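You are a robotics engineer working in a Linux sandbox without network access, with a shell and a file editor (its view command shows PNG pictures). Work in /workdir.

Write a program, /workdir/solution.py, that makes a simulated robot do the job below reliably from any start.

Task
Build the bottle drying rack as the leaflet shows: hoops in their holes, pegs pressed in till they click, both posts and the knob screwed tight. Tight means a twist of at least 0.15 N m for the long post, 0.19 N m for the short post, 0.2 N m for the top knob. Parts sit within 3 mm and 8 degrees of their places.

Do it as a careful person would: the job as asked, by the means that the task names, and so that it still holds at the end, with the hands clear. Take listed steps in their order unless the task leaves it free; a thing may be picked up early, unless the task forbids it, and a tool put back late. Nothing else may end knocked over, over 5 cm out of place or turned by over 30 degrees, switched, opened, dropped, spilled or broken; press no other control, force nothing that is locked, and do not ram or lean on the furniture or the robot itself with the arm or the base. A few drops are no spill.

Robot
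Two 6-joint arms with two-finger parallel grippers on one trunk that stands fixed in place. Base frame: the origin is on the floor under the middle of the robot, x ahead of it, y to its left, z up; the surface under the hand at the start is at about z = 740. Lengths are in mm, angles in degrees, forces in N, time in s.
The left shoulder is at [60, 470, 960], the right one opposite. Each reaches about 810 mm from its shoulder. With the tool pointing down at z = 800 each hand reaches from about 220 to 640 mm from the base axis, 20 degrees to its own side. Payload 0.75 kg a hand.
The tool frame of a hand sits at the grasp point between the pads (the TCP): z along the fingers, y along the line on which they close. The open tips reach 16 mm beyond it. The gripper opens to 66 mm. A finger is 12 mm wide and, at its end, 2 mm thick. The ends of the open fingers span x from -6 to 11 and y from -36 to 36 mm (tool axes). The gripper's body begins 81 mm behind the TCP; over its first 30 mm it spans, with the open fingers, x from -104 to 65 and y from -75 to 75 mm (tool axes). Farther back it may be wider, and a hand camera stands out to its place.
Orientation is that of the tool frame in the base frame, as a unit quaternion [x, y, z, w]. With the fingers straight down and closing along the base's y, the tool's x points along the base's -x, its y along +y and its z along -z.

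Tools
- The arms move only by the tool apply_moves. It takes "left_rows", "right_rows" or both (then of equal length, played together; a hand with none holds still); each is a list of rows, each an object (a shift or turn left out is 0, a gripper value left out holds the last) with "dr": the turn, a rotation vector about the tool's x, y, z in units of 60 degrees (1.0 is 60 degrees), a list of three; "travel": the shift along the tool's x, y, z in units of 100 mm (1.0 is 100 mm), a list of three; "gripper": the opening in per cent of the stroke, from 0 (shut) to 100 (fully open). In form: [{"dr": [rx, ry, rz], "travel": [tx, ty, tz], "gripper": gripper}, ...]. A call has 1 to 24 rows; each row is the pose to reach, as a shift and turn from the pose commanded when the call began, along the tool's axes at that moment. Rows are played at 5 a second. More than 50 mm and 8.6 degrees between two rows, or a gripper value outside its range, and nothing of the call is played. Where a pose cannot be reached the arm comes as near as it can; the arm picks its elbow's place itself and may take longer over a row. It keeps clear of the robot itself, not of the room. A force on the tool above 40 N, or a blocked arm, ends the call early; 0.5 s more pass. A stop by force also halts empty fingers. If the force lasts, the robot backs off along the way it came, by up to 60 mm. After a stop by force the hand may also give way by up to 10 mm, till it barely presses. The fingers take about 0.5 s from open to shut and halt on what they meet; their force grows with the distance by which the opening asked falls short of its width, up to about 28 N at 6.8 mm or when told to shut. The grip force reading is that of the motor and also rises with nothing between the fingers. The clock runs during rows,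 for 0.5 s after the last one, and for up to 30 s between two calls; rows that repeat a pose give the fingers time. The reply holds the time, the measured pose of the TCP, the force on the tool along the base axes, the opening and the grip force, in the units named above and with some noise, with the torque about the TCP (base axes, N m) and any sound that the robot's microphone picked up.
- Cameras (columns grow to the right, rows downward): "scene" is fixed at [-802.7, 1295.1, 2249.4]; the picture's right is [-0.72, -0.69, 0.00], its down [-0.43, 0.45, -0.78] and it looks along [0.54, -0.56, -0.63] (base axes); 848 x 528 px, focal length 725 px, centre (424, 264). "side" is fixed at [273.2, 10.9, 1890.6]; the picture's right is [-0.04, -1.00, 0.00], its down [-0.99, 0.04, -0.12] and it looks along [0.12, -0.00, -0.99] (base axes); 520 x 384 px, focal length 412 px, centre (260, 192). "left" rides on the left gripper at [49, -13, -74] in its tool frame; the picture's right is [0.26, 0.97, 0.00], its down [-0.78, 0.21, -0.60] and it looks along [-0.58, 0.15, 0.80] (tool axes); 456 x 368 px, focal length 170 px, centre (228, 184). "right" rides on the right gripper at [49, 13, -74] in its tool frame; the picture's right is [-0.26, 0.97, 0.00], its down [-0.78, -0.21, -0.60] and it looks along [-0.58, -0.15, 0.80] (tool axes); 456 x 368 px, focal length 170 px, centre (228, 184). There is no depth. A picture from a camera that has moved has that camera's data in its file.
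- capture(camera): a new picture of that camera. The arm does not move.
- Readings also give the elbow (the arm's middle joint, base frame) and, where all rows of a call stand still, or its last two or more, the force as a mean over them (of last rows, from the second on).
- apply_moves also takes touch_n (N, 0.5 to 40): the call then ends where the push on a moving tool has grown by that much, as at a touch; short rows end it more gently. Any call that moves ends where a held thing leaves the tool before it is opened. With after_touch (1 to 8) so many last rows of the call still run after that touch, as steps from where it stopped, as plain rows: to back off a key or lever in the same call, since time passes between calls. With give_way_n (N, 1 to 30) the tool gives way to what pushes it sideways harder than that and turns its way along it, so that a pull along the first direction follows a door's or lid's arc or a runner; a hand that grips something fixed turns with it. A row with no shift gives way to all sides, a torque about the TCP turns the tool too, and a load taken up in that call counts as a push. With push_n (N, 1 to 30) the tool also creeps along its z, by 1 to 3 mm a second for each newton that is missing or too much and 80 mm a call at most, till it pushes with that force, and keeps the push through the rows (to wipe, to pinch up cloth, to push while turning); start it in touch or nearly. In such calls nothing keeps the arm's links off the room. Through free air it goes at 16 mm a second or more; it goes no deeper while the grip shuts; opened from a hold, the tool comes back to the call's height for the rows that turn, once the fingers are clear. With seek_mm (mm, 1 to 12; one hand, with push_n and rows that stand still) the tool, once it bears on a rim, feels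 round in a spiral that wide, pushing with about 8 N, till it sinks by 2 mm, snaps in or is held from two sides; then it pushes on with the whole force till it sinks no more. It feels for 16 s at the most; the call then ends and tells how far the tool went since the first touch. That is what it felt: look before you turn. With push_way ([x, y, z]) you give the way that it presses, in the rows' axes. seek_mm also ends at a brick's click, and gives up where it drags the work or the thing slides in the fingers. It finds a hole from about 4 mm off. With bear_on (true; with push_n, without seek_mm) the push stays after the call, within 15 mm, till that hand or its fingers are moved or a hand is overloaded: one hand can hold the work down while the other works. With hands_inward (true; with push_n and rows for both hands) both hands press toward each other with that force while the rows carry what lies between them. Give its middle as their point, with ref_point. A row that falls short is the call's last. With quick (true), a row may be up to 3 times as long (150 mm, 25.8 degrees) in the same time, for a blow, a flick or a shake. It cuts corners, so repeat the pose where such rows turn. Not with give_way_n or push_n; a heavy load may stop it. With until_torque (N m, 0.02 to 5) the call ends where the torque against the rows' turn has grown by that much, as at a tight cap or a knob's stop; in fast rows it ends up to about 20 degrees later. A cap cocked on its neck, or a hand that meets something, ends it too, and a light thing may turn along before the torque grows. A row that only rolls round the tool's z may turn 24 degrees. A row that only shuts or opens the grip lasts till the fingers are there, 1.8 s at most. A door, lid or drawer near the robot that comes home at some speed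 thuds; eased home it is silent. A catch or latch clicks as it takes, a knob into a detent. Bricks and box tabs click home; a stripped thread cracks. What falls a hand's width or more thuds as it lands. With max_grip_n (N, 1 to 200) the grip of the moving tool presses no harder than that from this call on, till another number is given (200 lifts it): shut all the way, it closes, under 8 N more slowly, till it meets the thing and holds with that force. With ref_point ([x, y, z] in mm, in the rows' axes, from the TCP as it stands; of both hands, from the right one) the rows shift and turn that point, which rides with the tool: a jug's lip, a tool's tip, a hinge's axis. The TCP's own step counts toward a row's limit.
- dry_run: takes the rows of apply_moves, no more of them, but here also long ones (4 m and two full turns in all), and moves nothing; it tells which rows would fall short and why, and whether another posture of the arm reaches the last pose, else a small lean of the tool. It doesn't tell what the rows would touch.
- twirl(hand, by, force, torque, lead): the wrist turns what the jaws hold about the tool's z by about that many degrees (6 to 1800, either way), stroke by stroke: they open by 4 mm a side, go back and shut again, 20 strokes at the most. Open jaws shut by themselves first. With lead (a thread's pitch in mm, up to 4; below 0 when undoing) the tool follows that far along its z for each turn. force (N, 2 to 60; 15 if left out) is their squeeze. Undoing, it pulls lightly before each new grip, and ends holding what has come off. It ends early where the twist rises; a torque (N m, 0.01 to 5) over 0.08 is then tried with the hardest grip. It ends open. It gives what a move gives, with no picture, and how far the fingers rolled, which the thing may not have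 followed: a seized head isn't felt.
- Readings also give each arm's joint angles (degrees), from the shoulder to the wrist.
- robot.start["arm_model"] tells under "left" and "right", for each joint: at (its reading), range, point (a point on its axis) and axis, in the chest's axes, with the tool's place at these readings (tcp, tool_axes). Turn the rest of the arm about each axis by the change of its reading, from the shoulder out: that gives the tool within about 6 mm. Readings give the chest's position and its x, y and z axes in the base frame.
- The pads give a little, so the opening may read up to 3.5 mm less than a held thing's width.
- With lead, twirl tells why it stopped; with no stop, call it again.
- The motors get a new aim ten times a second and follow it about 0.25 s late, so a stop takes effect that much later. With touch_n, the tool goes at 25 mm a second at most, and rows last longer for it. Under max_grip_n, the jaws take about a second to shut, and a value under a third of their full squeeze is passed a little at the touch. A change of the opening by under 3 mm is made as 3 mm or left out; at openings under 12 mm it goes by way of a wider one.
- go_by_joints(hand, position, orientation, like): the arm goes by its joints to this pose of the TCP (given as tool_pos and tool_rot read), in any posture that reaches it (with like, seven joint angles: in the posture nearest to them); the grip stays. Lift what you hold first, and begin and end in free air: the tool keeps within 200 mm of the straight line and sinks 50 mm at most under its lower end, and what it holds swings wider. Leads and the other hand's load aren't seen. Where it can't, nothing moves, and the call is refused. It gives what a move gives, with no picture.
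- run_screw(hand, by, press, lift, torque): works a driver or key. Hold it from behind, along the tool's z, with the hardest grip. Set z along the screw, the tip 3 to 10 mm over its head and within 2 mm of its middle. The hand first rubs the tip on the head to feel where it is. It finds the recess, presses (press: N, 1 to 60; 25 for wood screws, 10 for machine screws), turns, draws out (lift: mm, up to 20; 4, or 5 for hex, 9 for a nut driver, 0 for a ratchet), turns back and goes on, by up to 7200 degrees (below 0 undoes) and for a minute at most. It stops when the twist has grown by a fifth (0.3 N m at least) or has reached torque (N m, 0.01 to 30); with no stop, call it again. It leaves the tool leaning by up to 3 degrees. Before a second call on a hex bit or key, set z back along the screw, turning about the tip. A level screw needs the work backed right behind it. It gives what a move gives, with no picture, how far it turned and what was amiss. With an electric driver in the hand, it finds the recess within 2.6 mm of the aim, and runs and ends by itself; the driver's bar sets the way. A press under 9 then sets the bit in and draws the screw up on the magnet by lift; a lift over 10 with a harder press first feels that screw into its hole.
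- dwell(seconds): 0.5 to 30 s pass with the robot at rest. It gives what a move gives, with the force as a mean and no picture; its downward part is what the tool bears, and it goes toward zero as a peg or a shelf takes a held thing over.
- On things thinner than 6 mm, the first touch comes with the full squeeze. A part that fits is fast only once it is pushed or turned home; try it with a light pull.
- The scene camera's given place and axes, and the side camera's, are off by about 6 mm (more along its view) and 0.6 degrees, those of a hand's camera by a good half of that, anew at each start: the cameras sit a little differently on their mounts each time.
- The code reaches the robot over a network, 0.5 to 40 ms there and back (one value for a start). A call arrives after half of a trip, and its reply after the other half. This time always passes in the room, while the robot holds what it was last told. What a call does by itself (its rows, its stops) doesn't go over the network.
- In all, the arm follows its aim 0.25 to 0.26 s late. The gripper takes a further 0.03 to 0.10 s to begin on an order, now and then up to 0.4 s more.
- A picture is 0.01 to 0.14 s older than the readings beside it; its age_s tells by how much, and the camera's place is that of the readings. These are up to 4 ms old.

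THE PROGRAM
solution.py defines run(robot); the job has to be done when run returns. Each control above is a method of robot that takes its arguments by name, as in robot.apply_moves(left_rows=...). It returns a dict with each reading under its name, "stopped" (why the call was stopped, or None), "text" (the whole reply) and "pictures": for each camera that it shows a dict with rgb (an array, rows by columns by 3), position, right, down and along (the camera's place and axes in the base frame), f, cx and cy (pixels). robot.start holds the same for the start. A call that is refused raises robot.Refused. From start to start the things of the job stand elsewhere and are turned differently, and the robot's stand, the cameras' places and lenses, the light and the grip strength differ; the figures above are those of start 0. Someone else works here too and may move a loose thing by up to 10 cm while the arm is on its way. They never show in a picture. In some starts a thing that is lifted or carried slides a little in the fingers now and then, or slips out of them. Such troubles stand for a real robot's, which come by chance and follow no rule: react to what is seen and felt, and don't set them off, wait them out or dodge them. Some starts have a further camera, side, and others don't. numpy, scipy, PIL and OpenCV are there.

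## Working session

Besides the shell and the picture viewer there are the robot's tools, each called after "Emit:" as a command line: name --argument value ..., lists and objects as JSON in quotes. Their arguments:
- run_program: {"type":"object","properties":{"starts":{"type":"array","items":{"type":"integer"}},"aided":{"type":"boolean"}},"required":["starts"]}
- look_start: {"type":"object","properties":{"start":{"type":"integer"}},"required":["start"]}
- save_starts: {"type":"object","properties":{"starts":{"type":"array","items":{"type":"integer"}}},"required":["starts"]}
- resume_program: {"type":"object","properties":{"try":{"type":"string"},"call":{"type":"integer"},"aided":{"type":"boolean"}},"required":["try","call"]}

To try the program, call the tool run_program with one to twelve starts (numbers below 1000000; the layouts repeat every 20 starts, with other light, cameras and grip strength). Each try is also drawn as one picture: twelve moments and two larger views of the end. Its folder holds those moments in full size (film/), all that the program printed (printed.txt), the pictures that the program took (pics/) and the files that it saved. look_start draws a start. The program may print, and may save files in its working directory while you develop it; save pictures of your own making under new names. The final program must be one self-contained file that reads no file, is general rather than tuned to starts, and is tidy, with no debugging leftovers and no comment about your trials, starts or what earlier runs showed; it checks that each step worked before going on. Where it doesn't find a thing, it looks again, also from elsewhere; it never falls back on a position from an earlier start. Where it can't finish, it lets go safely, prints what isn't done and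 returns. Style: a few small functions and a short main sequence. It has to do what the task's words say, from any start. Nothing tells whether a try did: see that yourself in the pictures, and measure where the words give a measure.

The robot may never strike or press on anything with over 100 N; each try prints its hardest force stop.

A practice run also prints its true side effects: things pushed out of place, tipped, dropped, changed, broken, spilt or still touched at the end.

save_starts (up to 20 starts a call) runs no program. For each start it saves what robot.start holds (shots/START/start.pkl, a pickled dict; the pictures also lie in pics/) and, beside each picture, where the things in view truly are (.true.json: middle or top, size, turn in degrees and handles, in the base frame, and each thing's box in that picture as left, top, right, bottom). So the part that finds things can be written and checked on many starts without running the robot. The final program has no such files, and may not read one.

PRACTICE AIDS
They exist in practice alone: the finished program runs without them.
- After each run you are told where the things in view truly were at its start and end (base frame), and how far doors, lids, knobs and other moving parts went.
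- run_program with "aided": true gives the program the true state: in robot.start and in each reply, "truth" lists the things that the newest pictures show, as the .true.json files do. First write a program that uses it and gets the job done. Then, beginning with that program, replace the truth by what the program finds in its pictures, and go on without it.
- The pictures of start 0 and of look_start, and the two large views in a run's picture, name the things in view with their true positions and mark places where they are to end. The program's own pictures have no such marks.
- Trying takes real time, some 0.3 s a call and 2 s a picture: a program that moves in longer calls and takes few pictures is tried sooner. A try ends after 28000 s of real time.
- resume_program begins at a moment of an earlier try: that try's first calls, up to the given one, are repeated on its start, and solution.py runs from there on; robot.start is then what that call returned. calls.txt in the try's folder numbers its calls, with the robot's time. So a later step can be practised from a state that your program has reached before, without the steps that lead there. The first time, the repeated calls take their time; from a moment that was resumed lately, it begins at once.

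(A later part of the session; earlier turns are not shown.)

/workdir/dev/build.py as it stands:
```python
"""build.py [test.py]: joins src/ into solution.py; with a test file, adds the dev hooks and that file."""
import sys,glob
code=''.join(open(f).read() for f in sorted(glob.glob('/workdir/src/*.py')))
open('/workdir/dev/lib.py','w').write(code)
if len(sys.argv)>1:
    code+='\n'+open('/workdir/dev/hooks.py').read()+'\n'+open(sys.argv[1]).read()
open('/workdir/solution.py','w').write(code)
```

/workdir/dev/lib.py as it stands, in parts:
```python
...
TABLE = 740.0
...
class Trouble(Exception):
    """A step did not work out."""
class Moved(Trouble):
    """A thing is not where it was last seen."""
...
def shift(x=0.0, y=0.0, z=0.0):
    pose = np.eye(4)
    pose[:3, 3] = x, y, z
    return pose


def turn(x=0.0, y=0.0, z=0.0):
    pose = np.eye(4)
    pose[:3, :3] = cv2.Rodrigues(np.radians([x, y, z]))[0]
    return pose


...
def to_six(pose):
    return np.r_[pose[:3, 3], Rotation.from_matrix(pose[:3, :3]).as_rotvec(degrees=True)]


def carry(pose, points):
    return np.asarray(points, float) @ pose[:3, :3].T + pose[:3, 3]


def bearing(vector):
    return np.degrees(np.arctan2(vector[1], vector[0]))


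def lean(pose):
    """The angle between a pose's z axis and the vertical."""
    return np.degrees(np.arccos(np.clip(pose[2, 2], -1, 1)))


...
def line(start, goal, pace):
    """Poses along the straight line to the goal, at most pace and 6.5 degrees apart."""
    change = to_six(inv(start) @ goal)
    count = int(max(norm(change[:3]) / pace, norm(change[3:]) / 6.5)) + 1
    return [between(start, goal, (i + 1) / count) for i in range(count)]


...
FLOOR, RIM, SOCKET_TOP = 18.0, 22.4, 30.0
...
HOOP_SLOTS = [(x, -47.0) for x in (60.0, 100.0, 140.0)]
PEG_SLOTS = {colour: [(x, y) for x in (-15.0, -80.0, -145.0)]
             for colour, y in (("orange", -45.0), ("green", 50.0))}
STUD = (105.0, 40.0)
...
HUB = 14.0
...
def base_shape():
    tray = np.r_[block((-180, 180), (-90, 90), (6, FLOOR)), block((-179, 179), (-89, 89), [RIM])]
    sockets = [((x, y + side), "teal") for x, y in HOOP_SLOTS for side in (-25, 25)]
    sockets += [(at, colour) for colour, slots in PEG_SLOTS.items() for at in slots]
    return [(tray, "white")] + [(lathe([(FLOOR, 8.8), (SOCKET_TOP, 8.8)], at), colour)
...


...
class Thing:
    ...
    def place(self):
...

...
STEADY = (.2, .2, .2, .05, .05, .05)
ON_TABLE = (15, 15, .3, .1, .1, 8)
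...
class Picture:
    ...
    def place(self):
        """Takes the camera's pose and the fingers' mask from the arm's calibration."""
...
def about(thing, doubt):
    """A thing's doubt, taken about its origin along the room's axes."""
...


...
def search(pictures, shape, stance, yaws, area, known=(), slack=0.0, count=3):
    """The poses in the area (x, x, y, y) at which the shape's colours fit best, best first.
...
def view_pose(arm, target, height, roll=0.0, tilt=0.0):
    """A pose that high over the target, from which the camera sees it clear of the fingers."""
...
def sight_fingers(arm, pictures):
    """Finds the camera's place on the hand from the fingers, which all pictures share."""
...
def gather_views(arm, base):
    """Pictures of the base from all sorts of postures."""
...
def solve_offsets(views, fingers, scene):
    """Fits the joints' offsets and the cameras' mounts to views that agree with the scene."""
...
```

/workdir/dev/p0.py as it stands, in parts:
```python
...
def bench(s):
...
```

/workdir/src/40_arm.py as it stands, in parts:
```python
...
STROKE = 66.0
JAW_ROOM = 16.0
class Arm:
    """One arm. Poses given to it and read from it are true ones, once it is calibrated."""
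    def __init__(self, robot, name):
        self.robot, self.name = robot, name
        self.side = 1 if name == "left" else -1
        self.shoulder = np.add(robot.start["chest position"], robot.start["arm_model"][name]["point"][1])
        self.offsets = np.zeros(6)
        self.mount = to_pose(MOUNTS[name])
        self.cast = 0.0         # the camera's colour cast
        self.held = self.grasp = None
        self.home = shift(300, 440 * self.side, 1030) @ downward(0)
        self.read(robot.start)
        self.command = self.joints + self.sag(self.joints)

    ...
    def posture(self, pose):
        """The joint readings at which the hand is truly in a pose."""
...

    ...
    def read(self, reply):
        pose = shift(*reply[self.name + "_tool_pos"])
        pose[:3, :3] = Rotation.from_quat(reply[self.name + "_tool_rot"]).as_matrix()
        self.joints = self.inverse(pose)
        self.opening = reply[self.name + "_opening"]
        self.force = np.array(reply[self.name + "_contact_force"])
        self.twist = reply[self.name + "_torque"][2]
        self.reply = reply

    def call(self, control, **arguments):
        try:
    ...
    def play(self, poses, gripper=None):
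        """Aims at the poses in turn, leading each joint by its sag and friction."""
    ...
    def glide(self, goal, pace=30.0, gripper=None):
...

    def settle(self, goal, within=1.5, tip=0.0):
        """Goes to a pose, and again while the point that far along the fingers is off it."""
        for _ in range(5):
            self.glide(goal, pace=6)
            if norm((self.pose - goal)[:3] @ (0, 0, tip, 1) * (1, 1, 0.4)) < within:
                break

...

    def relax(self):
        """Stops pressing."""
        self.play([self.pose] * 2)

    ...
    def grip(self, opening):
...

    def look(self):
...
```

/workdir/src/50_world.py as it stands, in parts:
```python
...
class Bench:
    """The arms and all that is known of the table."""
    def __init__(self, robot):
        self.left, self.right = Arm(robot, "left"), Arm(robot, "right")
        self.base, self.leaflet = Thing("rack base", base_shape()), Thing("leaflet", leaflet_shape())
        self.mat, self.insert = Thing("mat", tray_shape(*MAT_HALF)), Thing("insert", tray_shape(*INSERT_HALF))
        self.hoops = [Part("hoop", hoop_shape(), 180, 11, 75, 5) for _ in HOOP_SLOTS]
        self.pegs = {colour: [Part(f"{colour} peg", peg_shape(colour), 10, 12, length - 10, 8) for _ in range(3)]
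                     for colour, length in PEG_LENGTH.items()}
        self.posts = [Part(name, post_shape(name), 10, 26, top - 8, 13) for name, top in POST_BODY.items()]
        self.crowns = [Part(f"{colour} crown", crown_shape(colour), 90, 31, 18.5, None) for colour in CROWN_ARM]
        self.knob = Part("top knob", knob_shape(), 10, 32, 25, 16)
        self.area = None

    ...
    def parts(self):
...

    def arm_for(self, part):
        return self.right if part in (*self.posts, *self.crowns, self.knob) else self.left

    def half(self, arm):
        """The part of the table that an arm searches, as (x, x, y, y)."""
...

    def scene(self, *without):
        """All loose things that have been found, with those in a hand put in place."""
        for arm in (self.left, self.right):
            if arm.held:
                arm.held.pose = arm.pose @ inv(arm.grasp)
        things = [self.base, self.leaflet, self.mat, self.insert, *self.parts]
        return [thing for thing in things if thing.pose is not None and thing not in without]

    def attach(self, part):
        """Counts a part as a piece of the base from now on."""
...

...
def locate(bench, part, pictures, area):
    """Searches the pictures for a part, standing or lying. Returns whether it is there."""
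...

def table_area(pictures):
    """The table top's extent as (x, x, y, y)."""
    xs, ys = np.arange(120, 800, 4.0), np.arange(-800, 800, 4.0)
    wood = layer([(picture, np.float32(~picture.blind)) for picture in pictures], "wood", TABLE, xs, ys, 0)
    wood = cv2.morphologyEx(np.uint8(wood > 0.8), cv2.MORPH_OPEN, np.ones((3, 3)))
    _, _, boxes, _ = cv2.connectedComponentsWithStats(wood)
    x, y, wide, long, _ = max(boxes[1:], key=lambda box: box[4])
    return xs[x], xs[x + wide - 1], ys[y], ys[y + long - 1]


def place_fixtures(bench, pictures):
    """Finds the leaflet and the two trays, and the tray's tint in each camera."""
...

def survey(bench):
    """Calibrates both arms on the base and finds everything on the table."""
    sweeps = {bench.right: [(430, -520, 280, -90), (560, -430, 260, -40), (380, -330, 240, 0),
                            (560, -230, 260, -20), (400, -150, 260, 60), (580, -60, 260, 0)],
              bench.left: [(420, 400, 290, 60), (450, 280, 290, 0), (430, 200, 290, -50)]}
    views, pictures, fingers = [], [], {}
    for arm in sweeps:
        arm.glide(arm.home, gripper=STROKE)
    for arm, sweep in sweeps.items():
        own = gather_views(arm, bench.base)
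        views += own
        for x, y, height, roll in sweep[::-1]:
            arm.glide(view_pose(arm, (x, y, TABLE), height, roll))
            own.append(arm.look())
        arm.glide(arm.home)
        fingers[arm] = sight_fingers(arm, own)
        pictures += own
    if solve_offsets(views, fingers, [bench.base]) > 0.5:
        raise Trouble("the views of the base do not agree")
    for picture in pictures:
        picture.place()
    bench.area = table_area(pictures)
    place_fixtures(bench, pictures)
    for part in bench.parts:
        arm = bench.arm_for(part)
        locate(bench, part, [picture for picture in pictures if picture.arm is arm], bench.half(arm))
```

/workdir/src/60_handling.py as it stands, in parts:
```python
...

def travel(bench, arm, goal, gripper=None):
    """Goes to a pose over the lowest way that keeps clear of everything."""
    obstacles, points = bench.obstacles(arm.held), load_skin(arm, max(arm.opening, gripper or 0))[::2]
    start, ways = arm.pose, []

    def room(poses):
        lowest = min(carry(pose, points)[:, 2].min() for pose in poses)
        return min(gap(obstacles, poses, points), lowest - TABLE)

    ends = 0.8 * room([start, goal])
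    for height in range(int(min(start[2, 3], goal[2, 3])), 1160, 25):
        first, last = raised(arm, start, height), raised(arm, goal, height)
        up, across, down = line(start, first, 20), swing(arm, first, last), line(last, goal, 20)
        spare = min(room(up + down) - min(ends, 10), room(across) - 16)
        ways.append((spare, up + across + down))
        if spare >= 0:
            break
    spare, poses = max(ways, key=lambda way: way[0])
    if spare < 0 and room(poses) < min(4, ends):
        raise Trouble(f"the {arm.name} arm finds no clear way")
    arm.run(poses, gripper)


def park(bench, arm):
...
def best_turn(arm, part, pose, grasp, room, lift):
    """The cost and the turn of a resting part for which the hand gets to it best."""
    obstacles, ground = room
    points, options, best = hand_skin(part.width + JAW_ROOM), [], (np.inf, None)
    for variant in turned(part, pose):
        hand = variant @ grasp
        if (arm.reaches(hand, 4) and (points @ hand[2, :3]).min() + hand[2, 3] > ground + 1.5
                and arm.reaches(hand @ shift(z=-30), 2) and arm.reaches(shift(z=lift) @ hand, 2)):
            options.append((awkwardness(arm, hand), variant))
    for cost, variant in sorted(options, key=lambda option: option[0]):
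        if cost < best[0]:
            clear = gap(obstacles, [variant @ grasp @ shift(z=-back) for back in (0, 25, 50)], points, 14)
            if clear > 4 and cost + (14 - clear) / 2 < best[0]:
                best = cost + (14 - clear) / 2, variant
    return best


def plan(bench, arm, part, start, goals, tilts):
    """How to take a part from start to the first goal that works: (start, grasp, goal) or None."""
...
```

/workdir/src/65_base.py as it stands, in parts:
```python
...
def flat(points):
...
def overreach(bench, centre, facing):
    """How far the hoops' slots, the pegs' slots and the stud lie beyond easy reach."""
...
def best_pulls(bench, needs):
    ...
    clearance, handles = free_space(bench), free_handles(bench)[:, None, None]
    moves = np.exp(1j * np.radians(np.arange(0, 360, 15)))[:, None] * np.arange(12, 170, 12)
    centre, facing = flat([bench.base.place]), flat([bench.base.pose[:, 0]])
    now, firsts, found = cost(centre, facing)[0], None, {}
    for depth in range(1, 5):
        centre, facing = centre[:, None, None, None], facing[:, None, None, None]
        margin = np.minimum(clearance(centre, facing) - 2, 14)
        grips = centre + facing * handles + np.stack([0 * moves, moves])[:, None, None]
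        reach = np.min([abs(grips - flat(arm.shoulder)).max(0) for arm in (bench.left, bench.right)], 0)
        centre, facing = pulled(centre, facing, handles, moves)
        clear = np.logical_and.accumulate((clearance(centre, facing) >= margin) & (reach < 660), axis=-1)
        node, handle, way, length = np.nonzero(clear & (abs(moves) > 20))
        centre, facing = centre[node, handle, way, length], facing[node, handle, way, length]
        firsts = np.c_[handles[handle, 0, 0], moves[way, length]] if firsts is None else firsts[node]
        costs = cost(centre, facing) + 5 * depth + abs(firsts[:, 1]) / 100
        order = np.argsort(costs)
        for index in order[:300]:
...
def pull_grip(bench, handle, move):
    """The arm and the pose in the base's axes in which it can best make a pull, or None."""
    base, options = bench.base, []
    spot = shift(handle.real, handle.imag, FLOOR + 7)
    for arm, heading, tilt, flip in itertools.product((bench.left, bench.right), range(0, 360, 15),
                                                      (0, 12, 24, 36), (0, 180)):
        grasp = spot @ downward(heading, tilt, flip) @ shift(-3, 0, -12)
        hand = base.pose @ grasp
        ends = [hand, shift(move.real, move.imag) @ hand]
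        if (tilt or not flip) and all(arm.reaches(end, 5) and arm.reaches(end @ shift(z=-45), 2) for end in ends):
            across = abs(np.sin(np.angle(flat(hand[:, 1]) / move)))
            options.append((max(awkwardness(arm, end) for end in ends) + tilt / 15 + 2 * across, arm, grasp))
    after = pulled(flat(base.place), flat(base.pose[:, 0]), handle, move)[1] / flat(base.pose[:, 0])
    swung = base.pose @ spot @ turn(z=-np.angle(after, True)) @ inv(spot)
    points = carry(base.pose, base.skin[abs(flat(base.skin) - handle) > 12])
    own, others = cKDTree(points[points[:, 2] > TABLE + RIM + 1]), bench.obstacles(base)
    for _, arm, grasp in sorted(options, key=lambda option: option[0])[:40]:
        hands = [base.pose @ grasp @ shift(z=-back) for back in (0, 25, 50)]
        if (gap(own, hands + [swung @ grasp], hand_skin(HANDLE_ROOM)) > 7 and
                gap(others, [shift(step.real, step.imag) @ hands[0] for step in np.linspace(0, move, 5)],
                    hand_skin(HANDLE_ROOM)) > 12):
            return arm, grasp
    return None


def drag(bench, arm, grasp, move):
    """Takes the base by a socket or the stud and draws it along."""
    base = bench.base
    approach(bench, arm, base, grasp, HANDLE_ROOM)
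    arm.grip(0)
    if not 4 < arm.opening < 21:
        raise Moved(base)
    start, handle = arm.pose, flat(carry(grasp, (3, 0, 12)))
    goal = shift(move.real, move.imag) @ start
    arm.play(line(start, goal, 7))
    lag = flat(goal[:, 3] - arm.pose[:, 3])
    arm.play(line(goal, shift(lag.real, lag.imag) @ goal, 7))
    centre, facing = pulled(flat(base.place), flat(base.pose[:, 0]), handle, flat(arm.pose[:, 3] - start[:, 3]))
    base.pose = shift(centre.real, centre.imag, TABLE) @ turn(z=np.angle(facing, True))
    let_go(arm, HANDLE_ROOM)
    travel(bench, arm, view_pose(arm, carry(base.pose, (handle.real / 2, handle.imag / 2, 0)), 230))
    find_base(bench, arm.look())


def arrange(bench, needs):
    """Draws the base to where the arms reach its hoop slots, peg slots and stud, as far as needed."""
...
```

```bash
cd /workdir && python3 - <<'EOF'
def sub(f,a,b):
    s=open(f).read(); assert s.count(a)==1,(f,a,s.count(a)); open(f,'w').write(s.replace(a,b))
f='src/40_arm.py'
s=open(f).read()
i=s.index('    def settle('); j=s.index('    def relax(')
s=s[:i]+'''    def settle(self, goal, within=1.5):
        """Goes to a pose, and again while the TCP, or the foot of what it holds, is off it."""
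        point = inv(self.grasp)[:, 3] if self.held else (0, 0, 0, 1)
        for _ in range(5):
            self.glide(goal, pace=6)
            if norm((self.pose - goal)[:3] @ point * (1, 1, 0.4)) < within:
                break

    def push(self, goal):
        """Aims slowly at a pose. What is in the way is pressed with about 1.3 N for each mm."""
        self.play(line(self.pose, goal, 2.5) + [goal])

'''+s[j:]
s=s.replace('''        self.reply = reply
''','''        self.reply = reply
        self.snaps += "snap" in reply["text"]
''').replace('''        self.held = self.grasp = None
''','''        self.held = self.grasp = None
        self.snaps = 0
''')
open(f,'w').write(s)

f='src/50_world.py'
s=open(f).read()
i=s.index('def survey(')
s=s[:i]
s=s.replace('''def table_area(''','''def locate_base(bench, pictures):
    """Fits the base where it is thought to be or, failing that, where the pictures show it."""
    def poses():
        yield base.pose
        for _, pose in search(pictures, base_shape(), shift(z=TABLE), np.arange(0, 360, 4), (250, 720, -350, 350), slack=6):
            yield pose

    base, before = bench.base, bench.base.pose
    for base.pose in poses():
        trials = [copy.copy(picture) for picture in pictures]
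        share, length = fit(trials, bench.scene(), about(base, ON_TABLE), (), (14, 10, 8, 5, 3, 2, 2), STEADY)[base]
        if share > 0.6 and length > 180:
            return
    base.pose = before
    raise Moved(base)


def table_area(''')
open(f,'w').write(s.rstrip('\n')+'\n\n\n')
sub('src/65_base.py','find_base(bench, arm.look())','locate_base(bench, [arm.look()])')
sub('src/60_handling.py','hand @ shift(z=-30), 2','hand @ shift(z=-40), 2')
sub('src/65_base.py','end @ shift(z=-45), 2','end @ shift(z=-40), 2')
s=open('src/65_base.py').read(); open('src/65_base.py','w').write(s+'\n\n')

open('src/62_survey.py','w').write('''# ------------------------------------------------------------------ looking round

SWEEPS = {"right": [(580, -60, 260, 0), (400, -150, 260, 60), (560, -230, 260, -20),
                    (380, -330, 240, 0), (560, -430, 260, -40), (430, -520, 280, -90)],
          "left": [(430, 200, 290, -50), (450, 280, 290, 0), (420, 400, 290, 60)]}


def locate_parts(bench, pictures):
    place_fixtures(bench, pictures)
    for part in bench.loose():
        part.pose = None
    for part in bench.loose():
        for arm in sorted(bench.arms, key=lambda arm: arm is not bench.arm_for(part)):
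            if locate(bench, part, [picture for picture in pictures if picture.arm is arm], bench.half(arm)):
                break


def survey(bench):
    """Calibrates both arms on the base and finds everything on the table."""
    views, pictures, fingers = [], [], {}
    for arm in bench.arms:
        arm.glide(arm.home, gripper=STROKE)
    for arm in bench.arms:
        own = gather_views(arm, bench.base)
        views += own
        for x, y, height, roll in SWEEPS[arm.name]:
            arm.glide(view_pose(arm, (x, y, TABLE), height, roll))
            own.append(arm.look())
        arm.glide(arm.home)
        fingers[arm] = sight_fingers(arm, own)
        pictures += own
    if solve_offsets(views, fingers, [bench.base]) > 0.5:
        raise Trouble("the views of the base do not agree")
    for picture in pictures:
        picture.place()
    bench.area = table_area(pictures)
    locate_parts(bench, pictures)


''')
sub('src/50_world.py','''    def arm_for(''','''    def loose(self):
        return [part for part in self.parts if part.seat is None and all(arm.held is not part for arm in self.arms)]

    def arm_for(''')
sub('src/50_world.py','''        self.left, self.right = Arm(robot, "left"), Arm(robot, "right")
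''','''        self.arms = self.right, self.left = Arm(robot, "right"), Arm(robot, "left")
''')
sub('src/50_world.py',"for arm in (self.left, self.right):","for arm in self.arms:")
s=open('src/65_base.py').read().replace("(bench.left, bench.right)","bench.arms"); open('src/65_base.py','w').write(s)
sub('src/60_handling.py','''def travel(bench, arm, goal, gripper=None):
    """Goes to a pose over the lowest way that keeps clear of everything."""
''','''def travel(bench, arm, goal, gripper=None):
    """Goes to a pose over the lowest way that keeps clear of everything, the other arm parked."""
    if goal is not arm.home:
        park(bench, bench.left if arm is bench.right else bench.right)
''')
s=open('src/60_handling.py').read()
s=s.rstrip('\n')+'''


# ------------------------------------------------------------------ taking and putting

def approach(bench, arm, thing, grasp, opening):
    """Brings the open fingers round a thing, measuring it on the way."""
    travel(bench, arm, thing.pose @ grasp @ shift(z=-40), opening)
    first = glance(bench, arm, thing)
    arm.glide(thing.pose @ grasp @ shift(z=-20), pace=10)
    glance(bench, arm, thing, [first])
    arm.settle(thing.pose @ grasp, within=2)


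def pick(bench, arm, part, grasp):
    approach(bench, arm, part, grasp, part.width + JAW_ROOM)
    arm.grip(0)
    if abs(arm.opening + 1 - part.width) > 3:
        raise Moved(part)
    arm.held, arm.grasp = part, grasp
    arm.glide(shift(z=25) @ arm.pose, pace=7)


def let_go(arm, opening):
    """Stops pressing, opens the fingers and draws them back."""
    arm.relax()
    arm.grip(opening)
    if arm.held:
        arm.held.pose, arm.held = arm.pose @ inv(arm.grasp), None
    arm.glide(arm.pose @ shift(z=-40), pace=10)


'''
open('src/60_handling.py','w').write(s)

open('src/70_steps.py','w').write('''# ------------------------------------------------------------------ the steps of the leaflet

NUDGES = [(0, 0), (0, 0), (1.4, 0), (-1.4, 0), (0, 1.4), (0, -1.4), (2, 2), (-2, -2), (2, -2), (-2, 2)]
SLANTS = (0, 8, 16, 24, 32, 40, 48, 55)
WRIST = 150.0


def over(bench, arm, seat, height):
    """The hand's pose in which the held part is that high over its seat."""
    return shift(z=height) @ bench.base.pose @ seat @ arm.grasp


def height_over(bench, arm, seat):
    return arm.pose[2, 3] - over(bench, arm, seat, 0)[2, 3]


def fetch(bench, parts, seat, tilts):
    """Picks up one of these like parts. Returns the arm, and the seat turned to suit its grip."""
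    arm = bench.arm_for(parts[0])
    seen = [part for part in parts if part.pose is not None]
    for part in sorted(seen, key=lambda part: -norm(part.place - arm.shoulder)):
        way = plan(bench, arm, part, part.pose, [bench.base.pose @ seat], tilts)
        if way:
            part.pose, grasp, goal = way
            seat = inv(bench.base.pose) @ goal
            pick(bench, arm, part, grasp)
            return arm, seat
    raise Trouble(f"no way to bring a {parts[0]} to its place")


def lower(bench, arm, seat, mouth):
    """Brings the held part's foot in at the mouth of its seat, which lies that high over it."""
    travel(bench, arm, over(bench, arm, seat, mouth + 20))
    first = glance(bench, arm, bench.base)
    for nudge in NUDGES:
        arm.glide(over(bench, arm, seat, mouth + 6), pace=6)
        glance(bench, arm, bench.base, [first])
        arm.settle(shift(*nudge) @ over(bench, arm, seat, mouth + 3), within=1.2)
        arm.push(shift(*nudge) @ over(bench, arm, seat, mouth - 10))
        if height_over(bench, arm, seat) < mouth - 4:
            return
    raise Trouble(f"the {arm.held} does not go in")


def leave(bench, arm, seat):
    """Lets go of a part and checks that it sits in its place."""
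    part = arm.held
    let_go(arm, part.width + JAW_ROOM)
    picture = glance(bench, arm, bench.base)
    part.pose = bench.base.pose @ seat
    share, _ = fit([picture], bench.scene(), about(part, (1, 1, 4, 3, 3, 5)), (), (6, 4, 3, 2, 2), STEADY)[part]
    if share < 0.4 or norm(part.place - (bench.base.pose @ seat)[:3, 3]) > 4:
        raise Trouble(f"the {part} does not sit in its place")
    bench.attach(part)


def set_on(bench, parts, seat, mouth):
    """Sets a hoop in its holes or a crown on its stud."""
    arm, seat = fetch(bench, parts, seat, SLANTS)
    lower(bench, arm, seat, mouth)
    arm.push(over(bench, arm, seat, -2))
    leave(bench, arm, seat)


def press_in(bench, parts, seat, mouth):
    """Presses a peg into its socket till it clicks."""
    arm, seat = fetch(bench, parts, seat, SLANTS)
    snaps = arm.snaps
    lower(bench, arm, seat, mouth)
    for depth in range(4, 26, 3):
        if arm.snaps > snaps:
            return leave(bench, arm, seat)
        arm.play([over(bench, arm, seat, -depth)] * 3)
    raise Trouble(f"the {arm.held} does not click")


def screw_on(bench, parts, seat, mouth):
    """Screws a post or the knob down its stud, stroke by stroke, till it is tight."""
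    arm, seat = fetch(bench, parts, seat, [0])
    lower(bench, arm, seat, mouth)
    arm.play([shift(z=-3) @ arm.pose] * 2)
    for _ in range(8):
        if arm.roll(WRIST - arm.joints[5], until_torque=0.3) or abs(arm.twist) > 0.25:
            return leave(bench, arm, seat)
        arm.relax()
        arm.grip(arm.held.width + 9)
        arm.roll(-WRIST - arm.joints[5])
        hand = over(bench, arm, seat, 1)
        arm.settle(hand @ turn(z=arm.joints[5] - arm.posture(hand)[5]))
        arm.grip(0)
    raise Trouble(f"the {arm.held} does not get tight")


''')
EOF
cat > dev/hooks.py <<'EOF'
import pickle, time, traceback, sys
np.set_printoptions(precision=1,suppress=True,linewidth=200)
_LOGF=[None]; _R=[None]; _DEPTH=[0]
def log(*a):
    if _LOGF[0] is None: _LOGF[0]=open('log.txt','w')
    r=_R[0]
    print('%4d %5.0f'%(len(r.calls)-1,r.t) if r else '',' '*_DEPTH[0],*a,file=_LOGF[0],flush=True)
class Rec:
    """records calls"""
    def __init__(s,robot):
        s._r=robot; s.start=robot.start; s.Refused=robot.Refused; s.calls=[('start',{},robot.start)]; s.truth=robot.start.get('truth'); s.t=0; s.known={}; _R[0]=s
    def __getattr__(s,n):
        def f(**k):
            r=getattr(s._r,n)(**k); s.calls.append((n,k,r)); s.t=r.get('t',s.t)
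            if r.get('truth'): s.truth=r['truth']
            h=[l for l in r.get('text','').split('\n') if 'heard' in l]
            if h or r.get('stopped'): log('!!',h,r.get('stopped'))
            return r
        return f
    def save(s): pickle.dump(s.calls,open('log.pkl','wb'))
def xyw(pose): return np.r_[pose[:3,3],bearing(pose[:,0]),lean(pose)]
def _spy(name,before=None,after=None,cls=None):
    f=getattr(cls,name) if cls else globals()[name]
    def g(*a,**k):
        t0=time.process_time()
        if before: m=before(*a,**k); m is None or log(name,m)
        _DEPTH[0]+=1
        try: r=f(*a,**k)
        except Trouble as e:
            _DEPTH[0]-=1
            if not hasattr(e,'told'): e.told=1; log('TROUBLE in',name,e)
            raise
        _DEPTH[0]-=1
        if after:
            m=after(r,*a,**k); dt=time.process_time()-t0
            m is None or log(name,'->',m,'cpu%.0f'%dt if dt>4 else '')
        return r
    if cls: setattr(cls,name,g)
    else: globals()[name]=g
def _tr(name): return [(t['centre'],t['yaw'],t['tilt']) for t in (_R[0].truth or []) if name.split()[-1] in t['name'] and name.split()[0] in t['name']]
def _near(bench,part):
    c=[t for t in _tr(part.name)]
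    return min(c,key=lambda t:norm(np.subtract(t[0][:2],part.place[:2]))) if c and part.pose is not None else c
def _st(a): return 'F %s T %.2f open %.1f'%(a.force,a.twist,a.opening)
_fit=fit; _last={}
def fit(pictures,scene,loose,*a,**k):
    b={t:t.pose for t in loose}; r=_fit(pictures,scene,loose,*a,**k)
    _last['fit']=' '.join('%s %.2f/%d d%s'%(t.name,*r[t],np.r_[t.pose[:3,3]-b[t][:3,3],norm(to_six(inv(b[t])@t.pose)[3:])]) for t in loose)
    return r
_glance=glance
def glance(*a,**k):
    try: return _glance(*a,**k)
    finally: log('glance',_last.get('fit'))
_seat={}
def _err(a):
    if not a.held or 'seat' not in _seat: return ''
    return 'foot %s'%((a.pose@inv(a.grasp))[:3,3]-(_seat['bench'].base.pose@_seat['seat'])[:3,3])
def _lower(bench,arm,seat,*a): _seat.update(bench=bench,seat=seat); return arm.held.name
_spy('survey',None,lambda r,b:'%s base %s'%([(p.name,round(getattr(p,'quality',0),2)) for p in b.parts if getattr(p,'quality',0)<.7],xyw(b.base.pose)))
_spy('arrange',lambda b,n:(n,xyw(b.base.pose)),lambda r,b,n:(xyw(b.base.pose),overreach(b,flat(b.base.place),flat(b.base.pose[:,0]))))
_spy('drag',lambda b,a,g,m:(a.name,carry(g,(3,0,12)),np.round(m),'tilt %.0f'%(180-lean(g))),lambda r,b,a,g,m:(xyw(b.base.pose),_last['fit'],_tr('rack base')))
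_spy('pick',lambda b,a,p,g:(p.name,xyw(p.pose),'tilt %.0f'%(180-lean(g))),lambda r,b,a,p,g:_st(a))
_spy('lower',_lower)
_spy('leave',lambda b,a,s:_err(a)+_st(a),lambda r,b,a,s:_last['fit'])
_spy('push',lambda a,g:_err(a),lambda r,a,g:_err(a)+_st(a),Arm)
_spy('roll',None,lambda r,a,ang,*x,**k:'%.0f %s q6 %.0f '%(ang,r,a.joints[5])+_err(a)+_st(a),Arm)
_spy('travel'); _spy('plan',None,lambda r,*a:'none' if r is None else None)
EOF
cat > dev/t_a1.py <<'EOF'
def run(robot):
    robot=Rec(robot); B=Bench(robot)
    try:
        survey(B)
        arrange(B,(1,.25,.25))
        for slot in sorted(HOOP_SLOTS,key=lambda s:-norm(carry(B.base.pose,(*s,0))-B.left.shoulder)):
            set_on(B,[p for p in B.hoops if p.seat is None],shift(*slot,FLOOR),12)
        arrange(B,(0,1,.7))
        for c in PEG_SLOTS:
          for slot in sorted(PEG_SLOTS[c],key=lambda s:-norm(carry(B.base.pose,(*s,0))-B.left.shoulder)):
            press_in(B,[p for p in B.pegs[c] if p.seat is None],shift(*slot,FLOOR),12)
        arrange(B,(0,0,1))
        screw_on(B,[B.posts[0]],shift(*STUD,FLOOR),13)
        set_on(B,[B.crowns[0]],shift(*STUD,FLOOR+95),24)
        screw_on(B,[B.posts[1]],shift(*STUD,FLOOR+95+HUB),10)
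        set_on(B,[B.crowns[1]],shift(*STUD,FLOOR+150+HUB),24)
        screw_on(B,[B.knob],shift(*STUD,FLOOR+150+2*HUB),10)
        park(B,B.right)
    except Exception: log(traceback.format_exc())
    finally: robot.save()
EOF
python3 dev/build.py dev/t_a1.py && python3 -c "import solution"
```

```text
(no output)
```

Emit:
run_program --starts '[6,19]' --aided true

```text
start 6: the program ran to its end; ended at 308 s after 202 calls; force stops 0; side effects: dr short2 is still touched; picture: runs/014_start6/film.png
truly, at the start (base frame, mm): rack base middle [458.0, -32.0, 755.0], turned -63.0 degrees; lid hoop middle [363.0, 388.0, 783.0], turned -87.0 degrees; lid hoop middle [366.0, 318.0, 783.0], turned -87.0 degrees; lid hoop middle [370.0, 248.0, 783.0], turned -87.0 degrees; yellow crown middle [383.0, -329.0, 761.0], turned -90.0 degrees; blue crown middle [403.0, -439.0, 761.0], turned -90.0 degrees; long green peg middle [527.0, 396.0, 817.0], turned -87.0 degrees; long green peg middle [531.0, 327.0, 817.0], turned -87.0 degrees; long green peg middle [535.0, 257.0, 817.0], turned -87.0 degrees; short orange peg middle [457.0, 393.0, 789.0], turned -87.0 degrees; short orange peg middle [461.0, 323.0, 789.0], turned -87.0 degrees; short orange peg middle [465.0, 253.0, 789.0], turned -87.0 degrees; long post middle [523.0, -299.0, 804.0], turned -90.0 degrees; short post middle [523.0, -374.0, 784.0], turned -90.0 degrees; top knob middle [523.0, -449.0, 761.0], turned -90.0 degrees; peg insert middle [436.0, 322.0, 749.0], turned -87.0 degrees
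truly, at the end (base frame, mm): rack base middle [422.0, 2.0, 755.0], turned -123.0 degrees; lid hoop middle [350.0, -23.0, 795.0], turned -123.0 degrees; lid hoop middle [328.0, -56.0, 795.0], turned -123.0 degrees; lid hoop middle [306.0, -89.0, 795.0], turned -123.0 degrees; yellow crown middle [383.0, -329.0, 761.0], turned -90.0 degrees; blue crown middle [403.0, -439.0, 761.0], turned -90.0 degrees; long green peg middle [527.0, 397.0, 817.0], turned -87.0 degrees; long green peg middle [530.0, 327.0, 817.0], turned -87.0 degrees; long green peg middle [533.0, 257.0, 817.0], turned -87.0 degrees; short orange peg middle [457.0, 393.0, 789.0], turned -87.0 degrees; short orange peg middle [460.0, 323.0, 789.0], turned -87.0 degrees; short orange peg middle [391.0, 39.0, 802.0], turned -123.0 degrees; long post middle [523.0, -299.0, 804.0], turned -90.0 degrees; short post middle [523.0, -374.0, 784.0], turned -90.0 degrees; top knob middle [523.0, -449.0, 761.0], turned -90.0 degrees; peg insert middle [435.0, 322.0, 749.0], turned -87.0 degrees

start 19: the program ran to its end; ended at 301 s after 186 calls; force stops 0; side effects: dr short2 is still touched; picture: runs/014_start19/film.png
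truly, at the start (base frame, mm): rack base middle [467.0, -32.0, 755.0], turned -71.0 degrees; lid hoop middle [344.0, 385.0, 783.0], turned -86.0 degrees; lid hoop middle [349.0, 315.0, 783.0], turned -86.0 degrees; lid hoop middle [355.0, 246.0, 783.0], turned -86.0 degrees; yellow crown middle [410.0, -304.0, 761.0], turned -120.0 degrees; blue crown middle [434.0, -426.0, 761.0], turned 77.0 degrees; long green peg middle [509.0, 397.0, 817.0], turned -86.0 degrees; long green peg middle [514.0, 327.0, 817.0], turned -86.0 degrees; long green peg middle [519.0, 258.0, 817.0], turned -86.0 degrees; short orange peg middle [439.0, 392.0, 789.0], turned -86.0 degrees; short orange peg middle [444.0, 322.0, 789.0], turned -86.0 degrees; short orange peg middle [449.0, 252.0, 789.0], turned -86.0 degrees; long post middle [525.0, -295.0, 804.0], turned -90.0 degrees; short post middle [525.0, -370.0, 784.0], turned -90.0 degrees; top knob middle [459.0, -548.0, 756.0], turned 124.0 degrees; peg insert middle [419.0, 320.0, 749.0], turned -86.0 degrees
truly, at the end (base frame, mm): rack base middle [429.0, -1.0, 755.0], turned -123.0 degrees; lid hoop middle [356.0, -26.0, 795.0], turned -123.0 degrees; lid hoop middle [334.0, -59.0, 795.0], turned -123.0 degrees; lid hoop middle [313.0, -93.0, 795.0], turned -123.0 degrees; yellow crown middle [410.0, -304.0, 761.0], turned -120.0 degrees; blue crown middle [434.0, -426.0, 761.0], turned 77.0 degrees; long green peg middle [509.0, 399.0, 817.0], turned -86.0 degrees; long green peg middle [513.0, 329.0, 817.0], turned -86.0 degrees; long green peg middle [518.0, 259.0, 817.0], turned -86.0 degrees; short orange peg middle [439.0, 394.0, 789.0], turned -86.0 degrees; short orange peg middle [443.0, 324.0, 789.0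], turned -86.0 degrees; short orange peg middle [404.0, 30.0, 805.0], turned -104.0 degrees; long post middle [525.0, -295.0, 804.0], turned -90.0 degrees; short post middle [525.0, -370.0, 784.0], turned -90.0 degrees; top knob middle [459.0, -548.0, 756.0], turned 124.0 degrees; peg insert middle [419.0, 323.0, 749.0], turned -86.0 degrees
```

```bash
cd /workdir; cut -c1-200 runs/014_start6/log.txt; tail -30 runs/014_start19/log.txt | cut -c1-200
```

```text
  47    78  survey -> [] base [458.9 -36.7 740.  -63.    0. ] cpu14
  47    78  arrange ((1, 0.25, 0.25), array([458.9, -36.7, 740. , -63. ,   0. ]))
  47    78   drag ('left', array([-145.,   50.,   25.]), np.complex128(156+0j), 'tilt 24')
  49    95    glance rack base 0.99/151 d[ 1.7  0.7 -0.4  0.2]
  51    96    glance rack base 0.82/290 d[ 0.  -0.3 -0.1  0.1]
  62   115   drag -> (array([550.7, -36.8, 739.9, -86.7,   0. ]), 'rack base 0.86/287 d[16.4 -5.4 -0.1  7.3]', [([549.0, -32.0, 755.0], -87.0, 0)]) 
  62   115   drag ('right', array([140., -72.,  25.]), np.complex128(-151+40j), 'tilt 0')
  65   124    glance rack base 0.92/318 d[-1.9  1.  -0.3  0.2]
  67   126    glance rack base 0.91/661 d[ 0.3 -0.2 -0.   0.1]
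  76   142   drag -> (array([ 455.7,  -36.5,  739.9, -113.1,    0.1]), 'rack base 0.93/238 d[-4.8  7.1 -0.1  2.2]', [([455.0, -33.0, 755.0], -113.0, 0)]) 
  76   142   drag ('right', array([140., -22.,  25.]), np.complex128(-51+51j), 'tilt 0')
  78   145    glance rack base 0.81/304 d[-0.   0.7 -0.1  0.1]
  80   146    glance rack base 0.79/631 d[ 0.1  0.3 -0.1  0. ]
  89   160   drag -> (array([ 423.4,   -1.4,  740. , -123. ,    0. ]), 'rack base 0.84/245 d[-9.   6.7  0.   4.8]', [([422.0, 2.0, 755.0], -123.0, 0)]) 
  89   160  arrange -> (array([ 423.4,   -1.4,  740. , -123. ,    0. ]), array([0. , 3.2, 0. ])) 
  89   160  pick ('hoop', array([369.9, 243.4, 745.3, -87. ,   0.1]), 'tilt 16')
  92   168   glance hoop 0.82/76 d[ 4.3  1.  -0.6  0.6]
  94   169   glance hoop 0.79/163 d[-0.1  0.3 -0.6  0.2]
  97   174  pick -> F [-0.8 -0.3 -3.4] T 0.02 open 11.0 
  97   174  lower hoop
  99   178   glance rack base 0.87/390 d[-1.  -0.4 -1.   0.1] hoop 0.97/66 d[-0.7 -0.4  0.9  1.6]
 101   180   glance rack base 0.90/776 d[ 0.   0.1 -0.6  0.1] hoop 0.74/116 d[ 1.2 -0.6 -0.   1. ]
 105   184   push foot [-0.6  0.8 15.3]
 106   186   push -> foot [ 2.  -1.9  9.8]F [-1.   2.8  5.5] T 0.01 open 11.0 
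 108   188   glance rack base 0.90/774 d[-0.   0.  -0.2  0.1] hoop 0.54/117 d[-0.2  0.2 -0.4  1. ]
 109   189   push foot [-0.6  0.7 15.1]
 110   191   push -> foot [ 0.8 -0.  11.2]F [-1.8  5.9  7. ] T -0.01 open 11.0 
 112   192   glance rack base 0.91/773 d[-0.  -0.1 -0.1  0. ] hoop 0.55/105 d[ 0.6  0.1 -0.1  0.7]
 117   198   push foot [-0.3  0.3 13.7]
 118   200   push -> foot [ 3.  -0.6  3.3]F [ 0.6 -1.1  1.2] T -0.04 open 11.0 
 118   200  push foot [ 3.  -0.6  3.3]
 119   201  push -> foot [ 3.1 -0.4 -0.6]F [ 1.3 -1.5  1.6] T -0.09 open 11.0 
 119   201  leave foot [ 3.1 -0.4 -0.6]F [ 1.3 -1.5  1.6] T -0.09 open 11.0
 123   205   glance rack base 0.90/370 d[-0.1  0.  -0.2  0. ]
 123   205  leave -> hoop 0.98/53 d[ 0.5  0.2 -1.5  1.7] 
 123   205  pick ('hoop', array([366.3, 313.2, 745.5, -86.8,   0. ]), 'tilt 8')
 125   210   glance hoop 0.76/68 d[ 2.   0.7 -0.4  0.7]
 127   211   glance hoop 0.80/145 d[ 1.   0.3 -0.9  0.2]
 130   216  pick -> F [-0.8  0.1 -2.5] T 0.02 open 11.0 
 130   216  lower hoop
 132   220   glance rack base 0.89/398 d[ 0.1 -0.5  0.3  0.1] hoop 0.95/41 d[ 3.9 -3.6  1.1  3.7]
 134   222   glance rack base 0.88/809 d[-0.   0.1  0.1  0. ] hoop 0.70/76 d[ 0.6 -0.4 -0.2  0.9]
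 137   225   push foot [ 0.4 -0.2 12.8]
 138   227   push -> foot [-2.2  0.1 -1.2]F [ 1.4 -2.   6. ] T -0.06 open 11.0 
 138   227  push foot [-2.2  0.1 -1.2]
 139   228  push -> foot [-2.1  0.1 -1.3]F [-1.6  2.4  5.5] T 0.05 open 11.0 
 139   228  leave foot [-2.1  0.1 -1.3]F [-1.6  2.4  5.5] T 0.05 open 11.0
 143   233   glance rack base 0.89/345 d[-0.1  0.2  0.   0. ]
 143   233  leave -> hoop 0.98/52 d[ 0.2  0.3 -2.5  1.5] 
 143   233  pick ('hoop', array([362.2, 382.9, 745. , -88. ,   0. ]), 'tilt 8')
 145   237   glance hoop 0.69/70 d[1.7 1.4 0.2 0.8]
 147   239   glance hoop 0.71/152 d[ 1.3  0.4 -1.1  0.2]
 151   245  pick -> F [-0.8 -0.8 -2.6] T 0.00 open 11.0 
 151   245  lower hoop
 153   250   glance rack base 0.82/496 d[-0.3 -1.   0.   0.1] hoop 0.93/43 d[ 2.2 -1.2 -1.   2.1]
 155   252   glance rack base 0.79/1021 d[ 0.1 -0.   0.2  0. ] hoop 0.49/84 d[-0.2 -0.3 -0.3  0.7]
 156   253   push foot [-0.  -0.1 15.1]
 157   255   push -> foot [ 2.9 -0.3  0.5]F [ 0.7 -1.3  3.5] T -0.02 open 11.0 
 157   255  push foot [ 2.9 -0.3  0.5]
 158   256  push -> foot [ 2.9 -0.4  0.4]F [ 3.3 -3.1  1.8] T -0.01 open 11.0 
 158   256  leave foot [ 2.9 -0.4  0.4]F [ 3.3 -3.1  1.8] T -0.01 open 11.0
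 162   260   glance rack base 0.84/482 d[ 0.3  0.3 -0.2  0.1]
 162   260  leave -> hoop 0.98/47 d[ 0.3  0.3 -1.7  1.4] 
 162   260  arrange ((0, 1, 0.7), array([ 422.5,   -2.6,  738.3, -122.8,    0.2]))
 162   260  arrange -> (array([ 422.5,   -2.6,  738.3, -122.8,    0.2]), array([0. , 3.4, 0. ])) 
 162   260  pick ('orange peg', array([465.1, 249.1, 745.3, -31.3,   0.1]), 'tilt 0')
 164   264   glance orange peg 0.98/45 d[ 1.7 -0.   1.1  2.4]
 166   266   glance orange peg 0.99/97 d[-0.3  0.   1.3  4.9]
 169   270  pick -> F [ 0.4 -1.1 -1.7] T 0.01 open 11.2 
 169   270  lower orange peg
 171   274   glance rack base 0.69/599 d[-0.5 -0.7  0.8  0.1] orange peg 1.00/26 d[-0.4 -1.  -1.5  1.4]
 173   275   glance rack base 0.68/1166 d[ 0.1 -0.2  0.4  0.1] orange peg 0.50/54 d[-1.3  0.8 -0.2  1.1]
 174   276   push foot [ 0.4  0.2 12.4]
 175   278   push -> foot [ 2.1 -1.8  8.8]F [-0.1  0.2  5.9] T 0.06 open 11.2 
 177   280   glance rack base 0.70/1174 d[0.2 0.2 0.2 0.1] orange peg 0.62/58 d[-1.8  3.1  0.3  3.2]
 178   281   push foot [-0.5 -0.4 14.8]
 179   283   push -> foot [ 2.9 -2.7  9.5]F [ 0.3 -0.9  4.9] T 0.05 open 11.2 
 181   284   glance rack base 0.70/1201 d[0.2 0.1 0.1 0.1] orange peg 0.61/56 d[ 2.1 -2.1 -0.2  1.6]
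 184   287   push foot [ 0.9  0.4 13.7]
 185   289   push -> foot [ 5.1 -4.1 11.6]F [-1.4  0.2 10.5] T 0.02 open 11.2 
 187   290   glance rack base 0.71/1169 d[ 0.1 -0.   0.2  0.1] orange peg 0.40/58 d[-0.4  1.7  0.5  1.4]
 188   292   push foot [-2.2 -0.6 13.7]
 189   294   push -> foot [ 1.9 -4.8 11.5]F [ 0.8 -2.7 11.9] T 0.05 open 11.2 
 191   295   glance rack base 0.71/1191 d[0.1 0.  0.1 0.1] orange peg 0.63/49 d[ 3.1 -2.6  0.7  2.2]
 193   297   push foot [-0.7  1.2 15.2]
 194   299   push -> foot [0.9 1.6 1.6]F [-0.1 -0.5  0.1] T -0.02 open 11.2 
 202   308  Traceback (most recent call last):
  File "solution.py", line 1434, in run
    press_in(B,[p for p in B.pegs[c] if p.seat is None],shift(*slot,FLOOR),12)
    ~~~~~~~~^^^^^^^^^^^^^^^^^^^^^^^^^^^^^^^^^^^^^^^^^^^^^^^^^^^^^^^^^^^^^^^^^^
  File "solution.py", line 1335, in press_in
    raise Trouble(f"the {arm.held} does not click")
<run_path>.Trouble: the orange peg does not click

 146   252   glance rack base 0.93/1004 d[ 0.   0.  -0.   0.1] hoop 0.39/89 d[-0.7  0.1  0.5  0.1]
 151   258   push foot [ 0.4  1.8 13.7]
 152   260   push -> foot [ 1.4 -1.3  4.1]F [ 1.1 -0.5  2.3] T -0.01 open 10.9 
 152   260  push foot [ 1.4 -1.3  4.1]
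 153   261  push -> foot [ 1.  -1.1  0.5]F [0.  0.8 3. ] T 0.09 open 10.9 
 153   261  leave foot [ 1.  -1.1  0.5]F [0.  0.8 3. ] T 0.09 open 10.9
 157   265   glance rack base 0.94/483 d[-0.2  0.2  0.1  0.1]
 157   265  leave -> hoop 0.94/51 d[-0.1 -0.1  0.5  1. ] 
 157   265  arrange ((0, 1, 0.7), array([ 428.8,   -2.2,  739.1, -123.7,    0.3]))
 157   265  arrange -> (array([ 428.8,   -2.2,  739.1, -123.7,    0.3]), array([0. , 7.6, 0. ])) 
 157   265  pick ('orange peg', array([451. , 252.4, 745.6, -29.6,   0.2]), 'tilt 0')
 159   269   glance orange peg 1.00/45 d[0.2 0.3 1.  1.2]
 161   270   glance orange peg 1.00/98 d[-0.2  0.1  0.7  1.5]
 164   275  pick -> F [ 1.  -0.9 -2. ] T 0.00 open 11.1 
 164   275  lower orange peg
 166   278   glance rack base 0.98/570 d[ 0.2 -0.1 -0.1  0.1] orange peg 1.00/24 d[ 0.  -1.2 -0.4  0.6]
 168   280   glance rack base 0.96/1108 d[ 0.1  0.  -0.1  0.1] orange peg 0.44/55 d[ 0.1 -0.3 -0.   0.3]
 169   281   push foot [ 0.4 -0.8 14.5]
 170   283   push -> foot [ 5.  -7.2 14. ]F [ 2.2 -2.7 12.6] T 0.04 open 11.1 
 172   284   glance rack base 0.95/1081 d[-0.2  0.2  0.1  0.1] orange peg 0.46/68 d[-3.7  4.5  1.   4.8]
 177   290   push foot [-0.8 -0.  14.1]
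 178   292   push -> foot [ 1.2 -2.2  7.8]F [ 0.4 -1.8  7.8] T 0.03 open 11.1 
 186   301  Traceback (most recent call last):
  File "solution.py", line 1434, in run
    press_in(B,[p for p in B.pegs[c] if p.seat is None],shift(*slot,FLOOR),12)
    ~~~~~~~~^^^^^^^^^^^^^^^^^^^^^^^^^^^^^^^^^^^^^^^^^^^^^^^^^^^^^^^^^^^^^^^^^^
  File "solution.py", line 1335, in press_in
    raise Trouble(f"the {arm.held} does not click")
<run_path>.Trouble: the orange peg does not click
```

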